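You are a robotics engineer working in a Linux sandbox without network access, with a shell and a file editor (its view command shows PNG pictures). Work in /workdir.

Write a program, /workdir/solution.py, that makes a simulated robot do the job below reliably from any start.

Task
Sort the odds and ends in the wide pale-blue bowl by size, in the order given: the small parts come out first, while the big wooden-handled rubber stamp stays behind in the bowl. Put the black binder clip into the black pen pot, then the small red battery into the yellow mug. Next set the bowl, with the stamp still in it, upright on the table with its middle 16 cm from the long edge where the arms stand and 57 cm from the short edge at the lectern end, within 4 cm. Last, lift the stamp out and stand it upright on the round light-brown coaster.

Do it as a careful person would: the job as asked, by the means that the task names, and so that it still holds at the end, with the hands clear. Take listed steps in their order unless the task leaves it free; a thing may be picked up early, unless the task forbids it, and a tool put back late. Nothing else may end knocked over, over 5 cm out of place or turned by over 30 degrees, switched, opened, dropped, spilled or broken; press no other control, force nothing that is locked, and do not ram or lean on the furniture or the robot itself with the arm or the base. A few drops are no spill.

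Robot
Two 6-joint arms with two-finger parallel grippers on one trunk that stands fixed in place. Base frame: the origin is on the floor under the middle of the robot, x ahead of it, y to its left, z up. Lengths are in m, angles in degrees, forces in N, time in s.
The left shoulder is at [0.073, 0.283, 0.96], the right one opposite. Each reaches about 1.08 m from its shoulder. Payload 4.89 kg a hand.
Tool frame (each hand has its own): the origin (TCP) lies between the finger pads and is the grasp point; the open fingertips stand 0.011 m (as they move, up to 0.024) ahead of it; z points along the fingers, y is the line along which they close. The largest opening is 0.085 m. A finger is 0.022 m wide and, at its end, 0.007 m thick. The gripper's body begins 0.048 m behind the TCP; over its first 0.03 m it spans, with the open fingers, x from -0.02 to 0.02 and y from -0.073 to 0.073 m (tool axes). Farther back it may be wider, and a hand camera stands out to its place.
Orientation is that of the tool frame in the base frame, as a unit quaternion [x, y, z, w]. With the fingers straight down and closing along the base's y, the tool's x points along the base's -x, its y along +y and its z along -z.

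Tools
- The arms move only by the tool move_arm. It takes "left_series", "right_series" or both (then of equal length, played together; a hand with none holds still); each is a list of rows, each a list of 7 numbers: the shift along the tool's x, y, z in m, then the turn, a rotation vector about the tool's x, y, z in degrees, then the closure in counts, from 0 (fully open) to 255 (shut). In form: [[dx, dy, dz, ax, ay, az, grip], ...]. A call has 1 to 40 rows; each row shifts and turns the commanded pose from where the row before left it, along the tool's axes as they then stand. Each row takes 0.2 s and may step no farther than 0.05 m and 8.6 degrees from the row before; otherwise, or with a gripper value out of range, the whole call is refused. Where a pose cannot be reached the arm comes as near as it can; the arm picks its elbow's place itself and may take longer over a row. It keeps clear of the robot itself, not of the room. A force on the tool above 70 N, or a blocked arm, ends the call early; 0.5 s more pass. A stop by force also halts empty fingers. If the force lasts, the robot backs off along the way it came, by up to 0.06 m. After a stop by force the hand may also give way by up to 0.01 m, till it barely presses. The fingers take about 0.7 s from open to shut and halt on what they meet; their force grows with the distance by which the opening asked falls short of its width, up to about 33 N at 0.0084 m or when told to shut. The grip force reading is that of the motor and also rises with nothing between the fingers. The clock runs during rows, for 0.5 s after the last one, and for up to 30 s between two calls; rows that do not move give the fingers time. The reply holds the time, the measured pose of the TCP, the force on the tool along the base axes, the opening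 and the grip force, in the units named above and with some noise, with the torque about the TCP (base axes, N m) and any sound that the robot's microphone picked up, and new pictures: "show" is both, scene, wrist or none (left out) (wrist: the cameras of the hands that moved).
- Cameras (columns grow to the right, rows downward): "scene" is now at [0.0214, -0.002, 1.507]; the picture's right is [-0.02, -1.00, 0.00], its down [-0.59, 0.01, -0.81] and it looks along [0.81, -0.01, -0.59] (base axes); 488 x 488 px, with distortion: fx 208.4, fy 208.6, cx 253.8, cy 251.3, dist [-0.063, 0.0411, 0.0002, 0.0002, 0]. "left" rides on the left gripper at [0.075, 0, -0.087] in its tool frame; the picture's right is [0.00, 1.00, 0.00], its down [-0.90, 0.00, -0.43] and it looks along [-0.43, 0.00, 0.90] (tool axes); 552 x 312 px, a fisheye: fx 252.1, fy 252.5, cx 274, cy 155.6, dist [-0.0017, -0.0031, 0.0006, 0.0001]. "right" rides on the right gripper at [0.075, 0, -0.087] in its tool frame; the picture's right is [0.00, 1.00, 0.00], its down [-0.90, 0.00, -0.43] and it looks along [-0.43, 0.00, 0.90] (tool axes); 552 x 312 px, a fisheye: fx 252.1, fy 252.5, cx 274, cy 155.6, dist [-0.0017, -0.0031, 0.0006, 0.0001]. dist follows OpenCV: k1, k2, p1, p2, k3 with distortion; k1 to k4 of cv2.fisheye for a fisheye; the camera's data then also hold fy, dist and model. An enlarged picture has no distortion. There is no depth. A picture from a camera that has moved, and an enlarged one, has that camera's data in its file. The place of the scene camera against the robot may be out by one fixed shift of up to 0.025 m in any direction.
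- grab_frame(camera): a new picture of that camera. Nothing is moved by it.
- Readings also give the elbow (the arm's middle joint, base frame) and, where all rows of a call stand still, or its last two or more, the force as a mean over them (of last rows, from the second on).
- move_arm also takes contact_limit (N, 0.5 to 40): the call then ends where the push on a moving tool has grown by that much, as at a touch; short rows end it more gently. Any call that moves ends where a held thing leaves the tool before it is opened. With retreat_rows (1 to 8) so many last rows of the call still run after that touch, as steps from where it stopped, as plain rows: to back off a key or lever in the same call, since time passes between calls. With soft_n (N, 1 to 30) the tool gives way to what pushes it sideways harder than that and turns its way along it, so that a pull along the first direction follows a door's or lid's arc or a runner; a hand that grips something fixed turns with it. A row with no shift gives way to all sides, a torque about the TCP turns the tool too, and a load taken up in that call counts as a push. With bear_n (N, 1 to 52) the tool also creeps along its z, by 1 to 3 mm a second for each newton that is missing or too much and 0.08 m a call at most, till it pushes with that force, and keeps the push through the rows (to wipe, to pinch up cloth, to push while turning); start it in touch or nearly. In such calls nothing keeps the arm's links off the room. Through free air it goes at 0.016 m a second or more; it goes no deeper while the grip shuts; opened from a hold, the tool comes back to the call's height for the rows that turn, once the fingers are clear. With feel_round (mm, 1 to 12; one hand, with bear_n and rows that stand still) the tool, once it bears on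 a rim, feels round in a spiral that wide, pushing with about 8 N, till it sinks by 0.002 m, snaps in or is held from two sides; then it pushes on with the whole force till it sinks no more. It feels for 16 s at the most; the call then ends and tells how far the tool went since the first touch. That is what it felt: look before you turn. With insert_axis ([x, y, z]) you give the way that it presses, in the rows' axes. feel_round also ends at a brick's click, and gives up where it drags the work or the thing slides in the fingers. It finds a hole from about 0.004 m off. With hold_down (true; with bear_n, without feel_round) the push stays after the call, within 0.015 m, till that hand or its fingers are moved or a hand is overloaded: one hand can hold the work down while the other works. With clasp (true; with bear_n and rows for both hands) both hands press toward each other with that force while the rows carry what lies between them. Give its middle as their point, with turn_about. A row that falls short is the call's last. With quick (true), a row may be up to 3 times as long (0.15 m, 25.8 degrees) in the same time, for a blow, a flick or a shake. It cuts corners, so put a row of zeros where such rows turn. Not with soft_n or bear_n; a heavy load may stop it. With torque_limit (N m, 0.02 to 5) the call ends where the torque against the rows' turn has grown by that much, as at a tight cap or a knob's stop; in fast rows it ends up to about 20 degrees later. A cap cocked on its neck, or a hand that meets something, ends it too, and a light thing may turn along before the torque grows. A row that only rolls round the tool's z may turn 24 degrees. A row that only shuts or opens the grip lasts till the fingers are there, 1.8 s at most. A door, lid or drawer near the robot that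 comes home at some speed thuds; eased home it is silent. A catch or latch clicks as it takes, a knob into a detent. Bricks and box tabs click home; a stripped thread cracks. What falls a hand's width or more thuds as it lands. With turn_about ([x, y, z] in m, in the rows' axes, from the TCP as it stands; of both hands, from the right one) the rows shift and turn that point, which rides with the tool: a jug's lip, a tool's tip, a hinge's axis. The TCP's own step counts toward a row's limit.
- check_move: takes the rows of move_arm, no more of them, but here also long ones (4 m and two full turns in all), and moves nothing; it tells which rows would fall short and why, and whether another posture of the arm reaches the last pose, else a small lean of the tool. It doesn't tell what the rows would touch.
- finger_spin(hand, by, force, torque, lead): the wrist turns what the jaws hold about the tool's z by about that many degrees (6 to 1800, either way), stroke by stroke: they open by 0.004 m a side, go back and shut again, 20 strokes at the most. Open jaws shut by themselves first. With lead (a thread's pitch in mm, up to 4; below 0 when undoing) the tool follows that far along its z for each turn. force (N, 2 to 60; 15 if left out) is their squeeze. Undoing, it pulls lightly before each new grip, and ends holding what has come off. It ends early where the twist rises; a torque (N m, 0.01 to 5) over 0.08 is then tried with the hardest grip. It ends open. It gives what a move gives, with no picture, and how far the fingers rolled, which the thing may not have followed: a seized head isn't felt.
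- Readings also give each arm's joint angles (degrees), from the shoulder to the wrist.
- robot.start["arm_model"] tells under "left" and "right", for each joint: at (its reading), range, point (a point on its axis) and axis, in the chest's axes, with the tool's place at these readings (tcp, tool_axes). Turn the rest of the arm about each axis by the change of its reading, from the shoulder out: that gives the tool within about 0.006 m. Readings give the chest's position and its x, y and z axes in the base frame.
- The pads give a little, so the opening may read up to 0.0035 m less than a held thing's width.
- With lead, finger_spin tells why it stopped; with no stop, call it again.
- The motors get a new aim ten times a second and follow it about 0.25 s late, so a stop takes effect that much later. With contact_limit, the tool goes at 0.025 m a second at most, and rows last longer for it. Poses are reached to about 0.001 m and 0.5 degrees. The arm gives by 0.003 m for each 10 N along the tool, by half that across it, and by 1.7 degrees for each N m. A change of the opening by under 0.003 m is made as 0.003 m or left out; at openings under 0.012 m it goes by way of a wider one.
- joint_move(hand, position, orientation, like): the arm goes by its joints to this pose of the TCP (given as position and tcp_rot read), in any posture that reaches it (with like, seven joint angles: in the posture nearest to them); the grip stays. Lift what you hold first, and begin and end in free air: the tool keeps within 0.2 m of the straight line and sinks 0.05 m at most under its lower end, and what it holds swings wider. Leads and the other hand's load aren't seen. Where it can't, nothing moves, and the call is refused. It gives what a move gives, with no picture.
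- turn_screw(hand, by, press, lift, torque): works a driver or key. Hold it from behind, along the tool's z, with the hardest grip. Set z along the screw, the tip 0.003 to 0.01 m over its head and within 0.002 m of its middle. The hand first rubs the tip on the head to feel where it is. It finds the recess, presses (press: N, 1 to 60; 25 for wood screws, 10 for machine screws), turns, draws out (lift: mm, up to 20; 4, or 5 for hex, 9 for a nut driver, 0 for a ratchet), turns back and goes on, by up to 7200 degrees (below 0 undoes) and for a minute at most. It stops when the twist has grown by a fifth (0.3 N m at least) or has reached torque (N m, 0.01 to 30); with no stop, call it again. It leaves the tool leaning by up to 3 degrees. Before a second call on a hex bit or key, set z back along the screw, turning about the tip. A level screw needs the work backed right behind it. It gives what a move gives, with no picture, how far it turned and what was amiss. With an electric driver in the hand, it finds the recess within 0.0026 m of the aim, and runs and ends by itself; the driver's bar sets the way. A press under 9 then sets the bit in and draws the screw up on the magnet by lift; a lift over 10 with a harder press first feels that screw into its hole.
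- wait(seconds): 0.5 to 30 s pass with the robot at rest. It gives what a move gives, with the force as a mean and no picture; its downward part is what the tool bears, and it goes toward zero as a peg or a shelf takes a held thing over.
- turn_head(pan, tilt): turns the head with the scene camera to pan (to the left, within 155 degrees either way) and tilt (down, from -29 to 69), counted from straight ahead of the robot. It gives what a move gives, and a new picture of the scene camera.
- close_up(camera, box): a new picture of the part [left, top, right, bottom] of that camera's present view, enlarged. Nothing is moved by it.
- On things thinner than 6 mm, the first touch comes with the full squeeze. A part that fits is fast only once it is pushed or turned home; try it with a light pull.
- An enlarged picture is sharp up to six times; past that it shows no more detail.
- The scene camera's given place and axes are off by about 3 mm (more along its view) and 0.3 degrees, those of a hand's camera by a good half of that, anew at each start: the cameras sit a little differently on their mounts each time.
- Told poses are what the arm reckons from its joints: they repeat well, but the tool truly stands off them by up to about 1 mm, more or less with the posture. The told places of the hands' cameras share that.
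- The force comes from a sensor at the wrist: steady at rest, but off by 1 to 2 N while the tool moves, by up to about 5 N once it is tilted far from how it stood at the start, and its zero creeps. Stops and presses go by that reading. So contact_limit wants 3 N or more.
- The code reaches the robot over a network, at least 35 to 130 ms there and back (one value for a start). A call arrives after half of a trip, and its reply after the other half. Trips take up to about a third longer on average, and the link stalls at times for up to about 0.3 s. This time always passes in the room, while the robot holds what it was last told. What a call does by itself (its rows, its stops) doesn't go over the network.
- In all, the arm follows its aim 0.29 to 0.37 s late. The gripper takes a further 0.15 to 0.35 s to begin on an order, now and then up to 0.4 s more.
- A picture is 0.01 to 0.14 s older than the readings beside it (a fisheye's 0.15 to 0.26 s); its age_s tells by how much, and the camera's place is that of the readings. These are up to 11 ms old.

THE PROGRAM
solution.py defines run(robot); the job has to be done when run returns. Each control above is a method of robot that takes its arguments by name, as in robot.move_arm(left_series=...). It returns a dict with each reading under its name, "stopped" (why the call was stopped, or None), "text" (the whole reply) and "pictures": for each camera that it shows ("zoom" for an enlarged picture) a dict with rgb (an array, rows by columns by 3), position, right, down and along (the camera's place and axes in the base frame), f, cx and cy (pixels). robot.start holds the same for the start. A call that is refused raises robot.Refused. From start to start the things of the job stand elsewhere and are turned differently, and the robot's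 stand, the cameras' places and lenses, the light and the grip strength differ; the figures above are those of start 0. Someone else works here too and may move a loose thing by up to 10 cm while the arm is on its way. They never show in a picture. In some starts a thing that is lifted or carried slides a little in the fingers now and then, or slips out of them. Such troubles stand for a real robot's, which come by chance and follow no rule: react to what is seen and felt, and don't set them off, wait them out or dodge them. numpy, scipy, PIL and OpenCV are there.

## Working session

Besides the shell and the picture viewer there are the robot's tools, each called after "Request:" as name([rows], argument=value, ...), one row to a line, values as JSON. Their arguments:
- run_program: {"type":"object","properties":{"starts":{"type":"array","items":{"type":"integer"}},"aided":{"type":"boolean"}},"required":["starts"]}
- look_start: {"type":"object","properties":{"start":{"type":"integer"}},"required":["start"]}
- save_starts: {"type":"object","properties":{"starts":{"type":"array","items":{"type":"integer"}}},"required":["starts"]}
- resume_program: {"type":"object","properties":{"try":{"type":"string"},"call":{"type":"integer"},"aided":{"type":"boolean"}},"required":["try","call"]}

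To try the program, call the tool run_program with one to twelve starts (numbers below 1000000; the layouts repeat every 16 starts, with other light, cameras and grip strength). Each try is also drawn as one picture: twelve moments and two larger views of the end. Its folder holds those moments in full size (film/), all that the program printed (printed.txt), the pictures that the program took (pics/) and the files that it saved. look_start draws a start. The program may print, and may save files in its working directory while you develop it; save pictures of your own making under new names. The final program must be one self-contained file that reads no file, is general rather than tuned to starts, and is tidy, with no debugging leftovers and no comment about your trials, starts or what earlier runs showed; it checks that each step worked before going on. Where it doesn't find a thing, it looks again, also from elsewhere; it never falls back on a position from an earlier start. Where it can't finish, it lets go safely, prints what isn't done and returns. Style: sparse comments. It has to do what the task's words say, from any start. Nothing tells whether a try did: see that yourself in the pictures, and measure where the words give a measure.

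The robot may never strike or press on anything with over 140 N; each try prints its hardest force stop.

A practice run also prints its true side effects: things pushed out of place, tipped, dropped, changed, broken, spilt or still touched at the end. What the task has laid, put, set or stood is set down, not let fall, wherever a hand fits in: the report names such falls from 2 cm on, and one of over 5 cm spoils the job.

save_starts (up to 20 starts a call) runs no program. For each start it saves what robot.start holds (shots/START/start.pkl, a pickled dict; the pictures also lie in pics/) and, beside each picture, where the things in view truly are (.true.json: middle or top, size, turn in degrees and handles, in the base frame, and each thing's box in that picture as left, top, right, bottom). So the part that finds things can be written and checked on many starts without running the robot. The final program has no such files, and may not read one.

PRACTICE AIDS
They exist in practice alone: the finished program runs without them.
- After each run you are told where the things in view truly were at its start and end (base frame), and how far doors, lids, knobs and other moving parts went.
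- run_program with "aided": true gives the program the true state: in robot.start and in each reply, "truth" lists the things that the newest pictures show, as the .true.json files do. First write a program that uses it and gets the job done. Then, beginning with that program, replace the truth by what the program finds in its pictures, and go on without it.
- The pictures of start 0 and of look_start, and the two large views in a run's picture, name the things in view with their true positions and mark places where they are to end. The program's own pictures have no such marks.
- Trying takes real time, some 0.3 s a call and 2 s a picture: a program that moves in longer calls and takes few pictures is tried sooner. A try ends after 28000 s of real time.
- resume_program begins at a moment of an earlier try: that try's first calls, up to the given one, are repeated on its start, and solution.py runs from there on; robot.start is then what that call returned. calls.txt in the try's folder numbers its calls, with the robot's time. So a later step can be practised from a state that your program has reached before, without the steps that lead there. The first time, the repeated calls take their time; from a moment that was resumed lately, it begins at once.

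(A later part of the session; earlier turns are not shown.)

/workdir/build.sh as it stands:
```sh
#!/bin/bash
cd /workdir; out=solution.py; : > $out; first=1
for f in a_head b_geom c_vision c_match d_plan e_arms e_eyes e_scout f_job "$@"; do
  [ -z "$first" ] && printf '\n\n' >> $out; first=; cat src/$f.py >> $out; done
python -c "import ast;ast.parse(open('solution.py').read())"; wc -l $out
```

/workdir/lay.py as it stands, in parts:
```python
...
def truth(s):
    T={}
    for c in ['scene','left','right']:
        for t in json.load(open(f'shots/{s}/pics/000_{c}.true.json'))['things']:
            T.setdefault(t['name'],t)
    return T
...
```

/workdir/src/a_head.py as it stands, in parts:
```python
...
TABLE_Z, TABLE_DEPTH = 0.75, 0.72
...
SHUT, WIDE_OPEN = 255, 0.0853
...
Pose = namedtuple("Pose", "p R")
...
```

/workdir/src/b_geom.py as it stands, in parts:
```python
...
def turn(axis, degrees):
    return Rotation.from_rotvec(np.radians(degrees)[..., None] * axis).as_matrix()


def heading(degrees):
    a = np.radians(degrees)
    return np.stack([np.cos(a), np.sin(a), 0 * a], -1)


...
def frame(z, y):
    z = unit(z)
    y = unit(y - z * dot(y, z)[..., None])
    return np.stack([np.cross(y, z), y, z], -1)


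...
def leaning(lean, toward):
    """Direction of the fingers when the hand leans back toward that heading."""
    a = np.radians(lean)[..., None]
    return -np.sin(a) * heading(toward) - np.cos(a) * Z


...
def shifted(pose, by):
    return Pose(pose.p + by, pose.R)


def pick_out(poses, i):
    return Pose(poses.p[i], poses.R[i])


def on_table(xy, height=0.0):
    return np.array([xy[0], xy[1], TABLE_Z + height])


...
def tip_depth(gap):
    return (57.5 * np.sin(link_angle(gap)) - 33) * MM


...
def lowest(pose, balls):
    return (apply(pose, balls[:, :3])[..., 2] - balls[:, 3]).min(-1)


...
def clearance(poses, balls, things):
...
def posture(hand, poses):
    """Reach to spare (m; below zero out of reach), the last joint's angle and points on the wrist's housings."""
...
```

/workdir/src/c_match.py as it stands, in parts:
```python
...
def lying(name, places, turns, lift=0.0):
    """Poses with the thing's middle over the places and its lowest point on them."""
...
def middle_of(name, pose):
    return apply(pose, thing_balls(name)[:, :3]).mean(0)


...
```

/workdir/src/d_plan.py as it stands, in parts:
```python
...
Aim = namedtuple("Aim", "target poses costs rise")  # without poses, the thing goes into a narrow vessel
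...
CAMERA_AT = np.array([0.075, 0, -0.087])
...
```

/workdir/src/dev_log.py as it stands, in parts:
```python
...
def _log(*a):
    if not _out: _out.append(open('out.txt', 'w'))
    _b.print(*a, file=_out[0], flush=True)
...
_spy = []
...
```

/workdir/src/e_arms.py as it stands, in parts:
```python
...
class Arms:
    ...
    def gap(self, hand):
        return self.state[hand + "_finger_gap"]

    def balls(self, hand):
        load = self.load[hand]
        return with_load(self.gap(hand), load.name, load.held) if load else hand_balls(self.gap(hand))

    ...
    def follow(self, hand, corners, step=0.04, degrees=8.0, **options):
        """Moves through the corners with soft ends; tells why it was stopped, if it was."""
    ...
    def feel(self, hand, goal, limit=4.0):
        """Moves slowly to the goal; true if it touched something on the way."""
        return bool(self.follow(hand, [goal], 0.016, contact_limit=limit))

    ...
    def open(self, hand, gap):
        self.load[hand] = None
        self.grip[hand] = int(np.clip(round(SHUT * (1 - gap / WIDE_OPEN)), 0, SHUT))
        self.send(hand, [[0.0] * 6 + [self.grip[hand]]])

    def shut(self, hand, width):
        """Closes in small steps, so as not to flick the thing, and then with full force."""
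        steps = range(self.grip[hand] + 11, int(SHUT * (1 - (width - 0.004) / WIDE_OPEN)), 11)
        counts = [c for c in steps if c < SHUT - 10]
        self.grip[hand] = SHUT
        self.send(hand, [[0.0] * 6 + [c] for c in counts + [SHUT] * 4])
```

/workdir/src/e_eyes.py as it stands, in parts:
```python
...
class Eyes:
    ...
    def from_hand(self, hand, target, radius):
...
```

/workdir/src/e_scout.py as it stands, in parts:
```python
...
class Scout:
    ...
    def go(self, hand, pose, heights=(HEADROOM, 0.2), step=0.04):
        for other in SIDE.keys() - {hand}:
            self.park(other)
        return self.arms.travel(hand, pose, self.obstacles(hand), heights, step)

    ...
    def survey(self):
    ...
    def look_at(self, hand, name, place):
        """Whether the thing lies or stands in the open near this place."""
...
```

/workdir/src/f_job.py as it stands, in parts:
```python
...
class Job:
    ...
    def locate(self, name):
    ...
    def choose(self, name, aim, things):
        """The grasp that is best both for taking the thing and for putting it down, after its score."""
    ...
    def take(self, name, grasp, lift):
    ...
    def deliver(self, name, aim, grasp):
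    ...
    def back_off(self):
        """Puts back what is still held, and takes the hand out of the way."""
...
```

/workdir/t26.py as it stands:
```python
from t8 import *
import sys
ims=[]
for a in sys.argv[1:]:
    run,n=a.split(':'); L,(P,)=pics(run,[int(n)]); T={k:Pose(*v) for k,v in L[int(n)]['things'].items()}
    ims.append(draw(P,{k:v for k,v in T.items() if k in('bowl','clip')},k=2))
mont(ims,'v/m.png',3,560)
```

View /workdir/v/m.png

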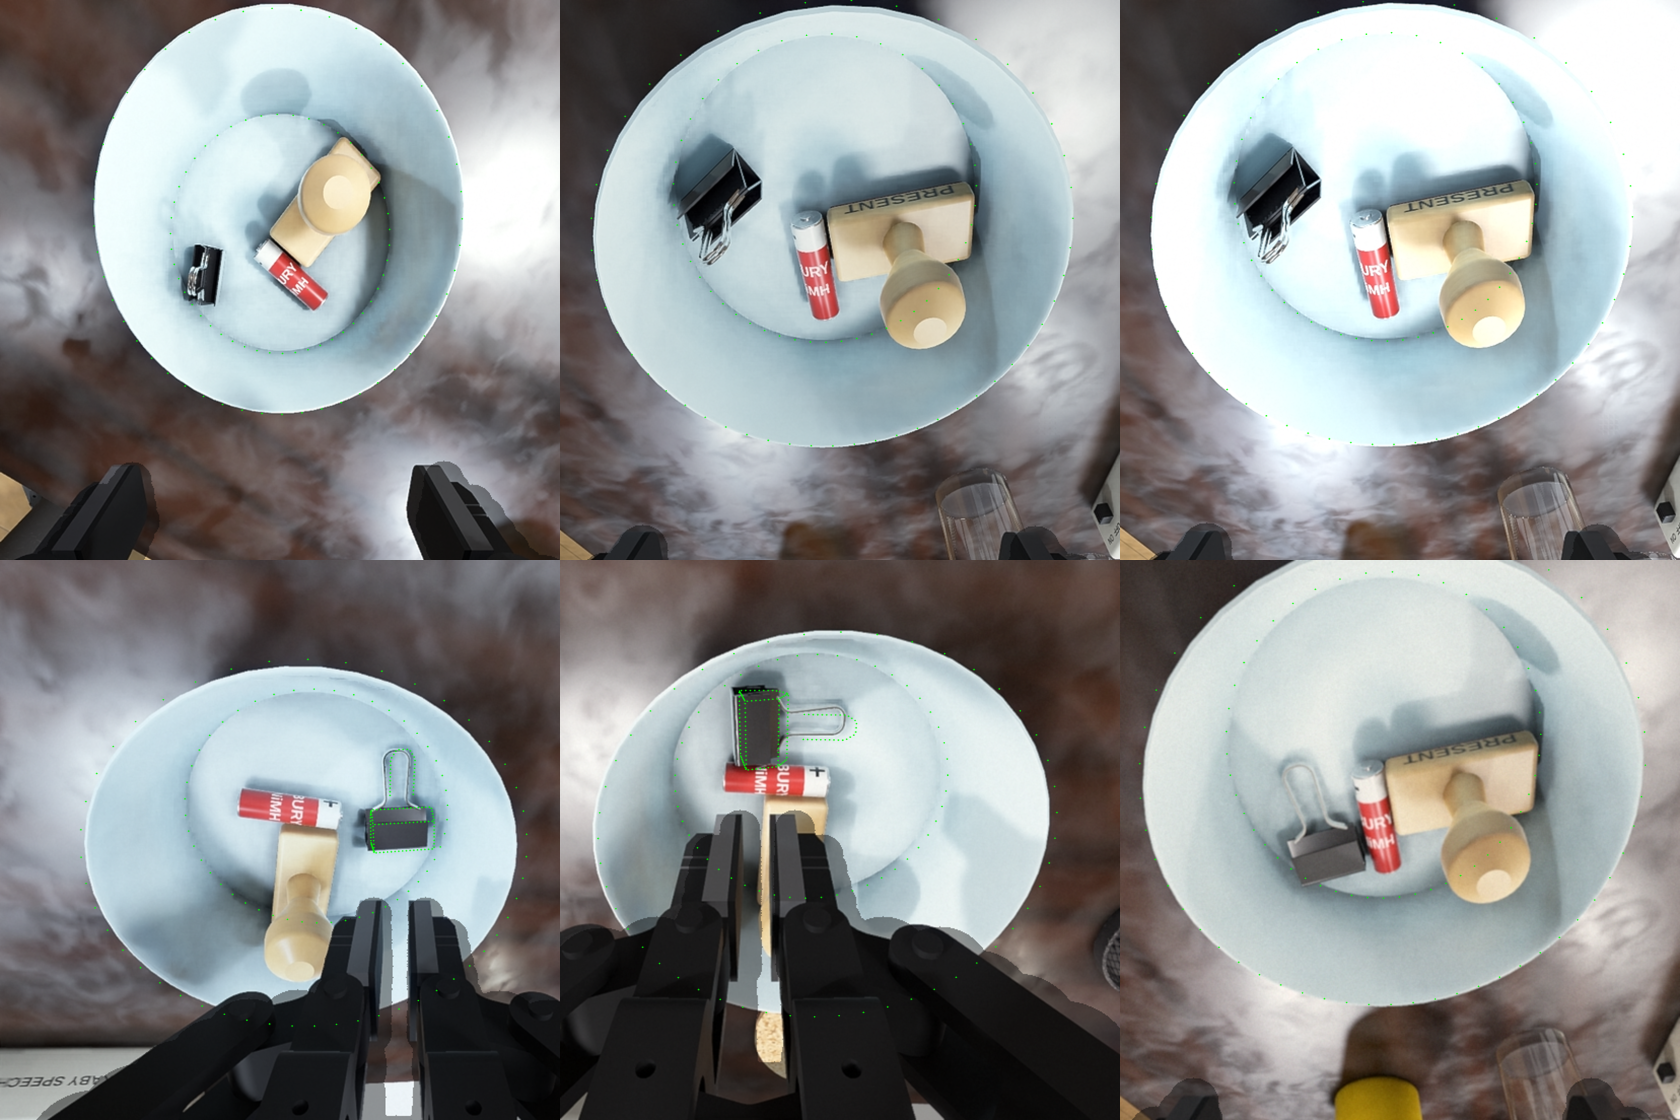

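```bash
cd /workdir && cp src/dev_exp.py src/dev_drop.py && cat > src/dev_exp.py <<'E'
def _work(self):
    sc, arms = self.scout, self.arms
    sc.survey(); self.locate('clip'); spot = on_table([.76, .6])
    def move_to(R):
        aim = Aim('table', lying('clip', spot[None], R), 0, 0.05); _, g = self.choose('clip', aim, self.things)
        self.grasp = g; self.take('clip', g, None); self.deliver('clip', aim, g); self.back_off(); sc.look_at('left', 'clip', spot)
    def views(tag):
        for tilt, toward in ((72, 180), (60, 150), (60, 215), (50, 100), (0, 180)):
            c = middle_of('clip', self.things['clip']); sight = leaning(np.array(tilt * 1.), toward)
            R = frame(leaning(np.array(max(tilt - 38., 0)), toward), heading(toward + 90))
            if R[:, 0] @ heading(toward) < 0: R = R @ turn(Z, 180.)
            pose = Pose(c - sight * .19 - R @ CAMERA_AT, R)
            pose = shifted(pose, max(TABLE_Z + .015 - lowest(pose, arms.balls('left')), 0) * Z)
            if posture('left', pose).slack < 0 or clearance(pose, arms.balls('left'), self.things) < .01: _log('skip', tilt, toward); continue
            sc.go('left', pose); _spy[0].tag = 'view'; sc.eyes.from_hand('left', c, .035); _log('view', tag, _spy[0]._n, _spy[0].truth['clip'])
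    def pinch(theta, height):
        pose = self.things['clip']; yaw = np.degrees(np.arctan2(pose.R[1, 0], pose.R[0, 0])); y = heading(yaw + theta)
        width = .032 * abs(np.cos(np.radians(theta))) + .022 * abs(np.sin(np.radians(theta)))
        Rs = frame(np.array([-Z, -Z]), np.array([y, -y])); at = Pose(np.tile(on_table(pose.p, height + tip_depth(width)), (2, 1)), Rs)
        at = pick_out(at, np.argmin(np.abs(posture('left', at).roll)))
        arms.open('left', width + .011); sc.go('left', shifted(at, .05 * Z)); touched = arms.feel('left', at, 3.)
        if touched: arms.follow('left', [shifted(arms.pose('left'), .001 * Z)])
        z = arms.pose('left').p[2] - tip_depth(width + .011) - TABLE_Z
        arms.shut('left', width); g0 = arms.gap('left'); down = arms.pose('left'); arms.follow('left', [shifted(down, .04 * Z)], .02)
        sc.eyes.from_hand('left', arms.pose('left').p, .05); t = _spy[0].truth['clip']
        _log('PINCH theta', theta, 'width %.4f touched %s tip %.4f gap %.4f -> %.4f' % (width, touched, z, g0, arms.gap('left')), 'yaw0 %.0f' % yaw, t['centre'], t['yaw'], t['tilt'])
        arms.feel('left', down, 3.); arms.open('left', width + .011); arms.follow('left', [shifted(down, .09 * Z)], .02); arms.open('left', WIDE_OPEN)
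        sc.look_at('left', 'clip', spot)
    move_to(turn(Z, np.array([-5., 0, 5]))); views('flat')
    for theta, h in ((90, .002), (70, .002), (45, .002), (25, .002)): pinch(theta, h)
    move_to(turn(Z, np.array([-5., 0, 5, 175, 180, 185])) @ turn(X, 97.)); views('standing')
    move_to(turn(Z, np.array([-5., 0, 5, 175, 180, 185])) @ turn(X, 166.)); views('over')
    for theta, h in ((90, .002), (70, .002), (45, .002), (25, .002)): pinch(theta, h)
Job.work = _work
E
./build.sh dev_log dev_exp
```

```text
1745 solution.py
```

Request:
run_program(starts=[0], aided=true)

```text
start 0: the program crashed; ended at 207 s after 97 calls; force stops 2, the hardest at 70 N; side effects: none; picture: runs/019_start0/film.png
truly, at the start (base frame, m): binder clip middle [0.85, 0.038, 0.762], turned -1.0 degrees; pen pot middle [0.936, 0.173, 0.799], turned -68.0 degrees; rechargeable cell middle [0.841, -0.016, 0.761], turned 0.0 degrees; mug middle [0.743, -0.335, 0.797], turned -32.0 degrees; rinsing bowl middle [0.85, 0.0, 0.783], turned 0.0 degrees; meeting table top [0.94, -0.243, 0.75], turned 0.0 degrees; rubber stamp middle [0.881, -0.005, 0.792], turned 0.0 degrees; coaster middle [1.028, 0.041, 0.753], turned -114.0 degrees; water glass middle [0.71, 0.43, 0.81], turned 0.0 degrees; agenda middle [0.71, 0.582, 0.75], its own corners [[0.612, 0.499, 0.751], [0.821, 0.517, 0.75], [0.808, 0.665, 0.75], [0.599, 0.647, 0.75]], 100% lying open; sugar sachet middle [0.865, 0.525, 0.752], turned -35.0 degrees
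truly, at the end (base frame, m): binder clip middle [0.777, 0.628, 0.759], turned -22.0 degrees; pen pot middle [0.936, 0.173, 0.799], turned -68.0 degrees; rechargeable cell middle [0.841, -0.016, 0.761], turned 0.0 degrees; mug middle [0.743, -0.335, 0.797], turned -32.0 degrees; rinsing bowl middle [0.85, 0.0, 0.783], turned 0.0 degrees; meeting table top [0.94, -0.243, 0.75], turned 0.0 degrees; rubber stamp middle [0.881, -0.005, 0.792], turned 0.0 degrees; coaster middle [1.028, 0.041, 0.753], turned -114.0 degrees; agenda middle [0.71, 0.59, 0.75], its own corners [[0.615, 0.504, 0.751], [0.823, 0.529, 0.75], [0.806, 0.676, 0.75], [0.597, 0.651, 0.75]], 100% lying open; marker cap middle [0.754, 0.683, 0.76], turned -79.0 degrees; felt marker middle [0.811, 0.693, 0.758], turned -79.0 degrees; phone stopwatch key middle [0.716, 0.711, 0.761], slid to -0.0 (shut 0.0, open 0.001); sugar sachet middle [0.865, 0.525, 0.752], turned -35.0 degrees; water glass middle [0.71, 0.43, 0.81], turned 0.0 degrees; mobile phone middle [0.655, 0.708, 0.755], turned 3.0 degrees; wooden gavel middle [0.946, 0.63, 0.786], turned 0.0 degrees
truly, parts that move: phone stopwatch key slides from 0 (shut) to 1 (open) mm: -0 at the start, -0 to -0 on the way, -0 at the end; speech length dial turns from 0 (shut) to 180 (open) degrees: 0 at the start, 0 to 0 on the way, 0 at the end; timer power switch slides from 0 (shut) to 12 (open) mm: 0 at the start, 0 to 0 on the way, 0 at the end; start and stop key slides from 0 (shut) to 2 (open) mm: -0 at the start, -0 to -0 on the way, -0 at the end; reset key slides from 0 (shut) to 2 (open) mm: -0 at the start, -0 to -0 on the way, -0 at the end
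Traceback (most recent call last):
  File "solution.py", line 1708, in run
    try: _run(_spy[0])
         ~~~~^^^^^^^^^
  File "solution.py", line 1611, in run
    job.work()
    ~~~~~~~~^^
  File "solution.py", line 1742, in _work
    move_to(turn(Z, np.array([-5., 0, 5, 175, 180, 185])) @ turn(X, 97.)); views('standing')
    ~~~~~~~^^^^^^^^^^^^^^^^^^^^^^^^^^^^^^^^^^^^^^^^^^^^^^^^^^^^^^^^^^^^^^
  File "solution.py", line 1717, in move_to
    self.grasp = g; self.take('clip', g, None); self.deliver('clip', aim, g); self.back_off(); sc.look_at('left', 'clip', spot)
                    ~~~~~~~~~^^^^^^^^^^^^^^^^^
  File "solution.py", line 1670, in g
    try: r = f(self, *a, **k)
             ~^^^^^^^^^^^^^^^
  File "solution.py", line 1516, in take
    arms, hand, pose = self.arms, grasp.hand, self.things[name]
                                  ^^^^^^^^^^
AttributeError: 'NoneType' object has no attribute 'hand'
```

```bash
cd /workdir && grep "PINCH\|^view\|skip\|choose" runs/019_start0/out.txt | cut -c1-330
```

```text
    -> choose clip table left score 6.5/10.2 at [0.852, 0.03, 0.78] z [-0.0, -0.14, -0.99] w 0.032 cpu 1.8
view flat 33 {'name': 'binder clip', 'centre': [0.761, 0.608, 0.759], 'size': [0.032, 0.053, 0.017], 'yaw': -5.0, 'tilt': 0, 'foot_top_z': [0.75, 0.767]}
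view flat 35 {'name': 'binder clip', 'centre': [0.761, 0.608, 0.759], 'size': [0.032, 0.053, 0.017], 'yaw': -5.0, 'tilt': 0, 'foot_top_z': [0.75, 0.767]}
skip 60 215
view flat 37 {'name': 'binder clip', 'centre': [0.761, 0.608, 0.759], 'size': [0.032, 0.053, 0.017], 'yaw': -5.0, 'tilt': 0, 'foot_top_z': [0.75, 0.767]}
view flat 39 {'name': 'binder clip', 'centre': [0.761, 0.608, 0.759], 'size': [0.032, 0.053, 0.017], 'yaw': -5.0, 'tilt': 0, 'foot_top_z': [0.75, 0.767]}
PINCH theta 90 width 0.0220 touched True tip 0.0070 gap 0.0105 -> 0.0000 yaw0 -5 [0.762, 0.617, 0.758] -5.0 0
PINCH theta 70 width 0.0316 touched True tip 0.0064 gap 0.0140 -> 0.0000 yaw0 -4 [0.774, 0.625, 0.759] -25.0 1
PINCH theta 45 width 0.0382 touched False tip 0.0030 gap 0.0387 -> 0.0387 yaw0 -25 [0.774, 0.628, 0.799] -22.0 0
PINCH theta 25 width 0.0383 touched False tip 0.0038 gap 0.0385 -> 0.0385 yaw0 -23 [0.776, 0.628, 0.799] -22.0 0
    -> choose clip table NONE cpu 1.3
```

```bash
cd /workdir && grep -B2 -A3 "stopped" runs/019_start0/out.txt | cut -c1-170 | head -40; python t26.py 019_start0:33 019_start0:35 019_start0:37 019_start0:39; grep close_up runs/019_start0/calls.txt | tail -14
```

```text
 65.3 #23 set_down 
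   ~ truth clip [0.763, 0.609, 0.809] -> [0.761, 0.608, 0.758] -4.0 0 call 24
   ~ stopped 24 stopped in row 7 (left hand): the force on the tool changed by as much as was asked; the commanded pose now li
 69.8 #25 back_off 
 74.5 #27 look_at left clip
       31 clip ok  0.63 0.63 [0.761, 0.594, 0.758] tilt 0 err [1.2, 0.1, -0.5]
--
view flat 37 {'name': 'binder clip', 'centre': [0.761, 0.608, 0.759], 'size': [0.032, 0.053, 0.017], 'yaw': -5.0, 'tilt': 0, 'foot_top_z': [0.75, 0.767]}
view flat 39 {'name': 'binder clip', 'centre': [0.761, 0.608, 0.759], 'size': [0.032, 0.053, 0.017], 'yaw': -5.0, 'tilt': 0, 'foot_top_z': [0.75, 0.767]}
   ~ stopped 42 stopped in row 6 (left hand): the force on the tool changed by as much as was asked; the commanded pose now li
   ~ truth clip [0.761, 0.608, 0.759] -> [0.763, 0.613, 0.758] -5.0 0 call 44
    shut 0.0105
   ~ truth clip [0.763, 0.613, 0.758] -> [0.762, 0.617, 0.758] -5.0 0 call 45
   ~ stopped 45 stopped in row 3 (left hand): the force on the tool passed its limit at 70 N (the readings are from after the 
PINCH theta 90 width 0.0220 touched True tip 0.0070 gap 0.0105 -> 0.0000 yaw0 -5 [0.762, 0.617, 0.758] -5.0 0
   ~ stopped 47 stopped in row 2 (left hand): the force on the tool changed by as much as was asked; the commanded pose now li
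118.0 #50 look_at left clip
       54 clip ok  0.52 0.64 [0.762, 0.604, 0.758] tilt 0 err [0.8, -0.0, -0.5]
   ~ stopped 57 stopped in row 6 (left hand): the force on the tool changed by as much as was asked; the commanded pose now li
   ~ truth clip [0.762, 0.618, 0.758] -> [0.769, 0.621, 0.758] -24.0 0 call 59
    shut 0.014
   ~ truth clip [0.769, 0.621, 0.758] -> [0.774, 0.625, 0.759] -25.0 2 call 60
   ~ truth agenda [0.708, 0.587, 0.75] -> [0.71, 0.59, 0.75] None None call 60
   ~ stopped 60 stopped in row 2 (left hand): the force on the tool passed its limit at 70 N (the readings are from after the 
PINCH theta 70 width 0.0316 touched True tip 0.0064 gap 0.0140 -> 0.0000 yaw0 -4 [0.774, 0.625, 0.759] -25.0 1
   ~ stopped 62 stopped in row 2 (left hand): the force on the tool changed by as much as was asked; the commanded pose now li
144.7 #65 look_at left clip
       69 clip ok  0.59 0.58 [0.769, 0.614, 0.758] tilt 0 err [0.7, 0.7, -0.5]
    shut 0.0387
37 92.9 s close_up
39 97.8 s close_up
46 111.0 s close_up
52 120.3 s close_up
54 123.3 s close_up
61 137.3 s close_up
67 147.3 s close_up
69 150.7 s close_up
75 166.0 s close_up
81 176.4 s close_up
83 179.4 s close_up
89 193.1 s close_up
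95 203.5 s close_up
97 206.9 s close_up
```

View /workdir/v/m.png

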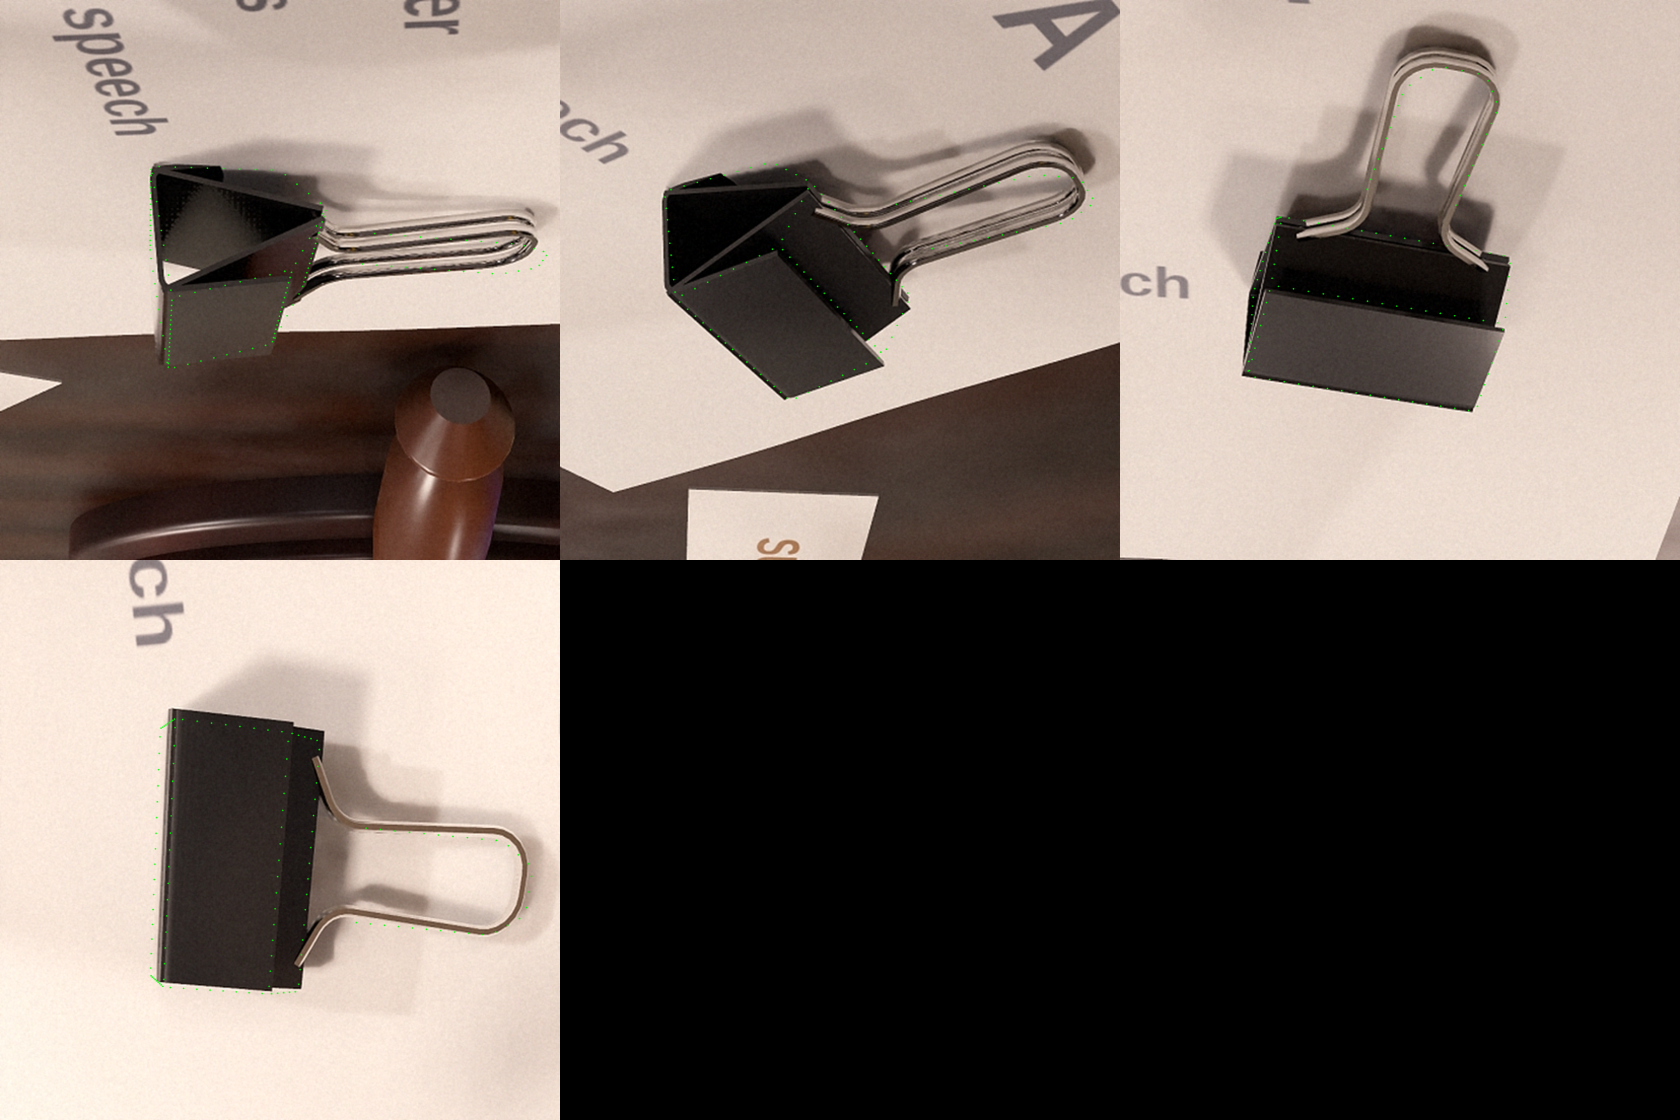

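```bash
cd /workdir; ls; cat build.sh; wc -l src/*
```

```text
base0.py
build.sh
cstat.py
data.py
ed.py
ev.py
gv.py
lay.py
mkset.py
mont.py
ov.py
pics
reg.py
runs
rz.py
sets
shots
show.py
sm.py
solution.py
src
start0
t1.py
t10.py
t11.py
t12.py
t13.py
t14.py
t15.py
t16.py
t17.py
t18.py
t18mod.py
t18s.py
t19.py
t2.py
t20.py
t21.py
t22.py
t23.py
t24.py
t25.py
t26.py
t3.py
t4.py
t5.py
t6.py
t7.py
t8.py
t9.py
tplan.py
tune.py
v
vis.py
yz.py
#!/bin/bash
cd /workdir; out=solution.py; : > $out; first=1
for f in a_head b_geom c_vision c_match d_plan e_arms e_eyes e_scout f_job "$@"; do
  [ -z "$first" ] && printf '\n\n' >> $out; first=; cat src/$f.py >> $out; done
python -c "import ast;ast.parse(open('solution.py').read())"; wc -l $out
   43 src/a_head.py
  209 src/b_geom.py
  184 src/c_match.py
  180 src/c_vision.py
  326 src/d_plan.py
   25 src/dev_drop.py
   34 src/dev_exp.py
   28 src/dev_fault.py
   89 src/dev_log.py
   86 src/e_arms.py
   46 src/e_eyes.py
  218 src/e_scout.py
  310 src/f_job.py
  114 src/stage1.py
 1892 total
```

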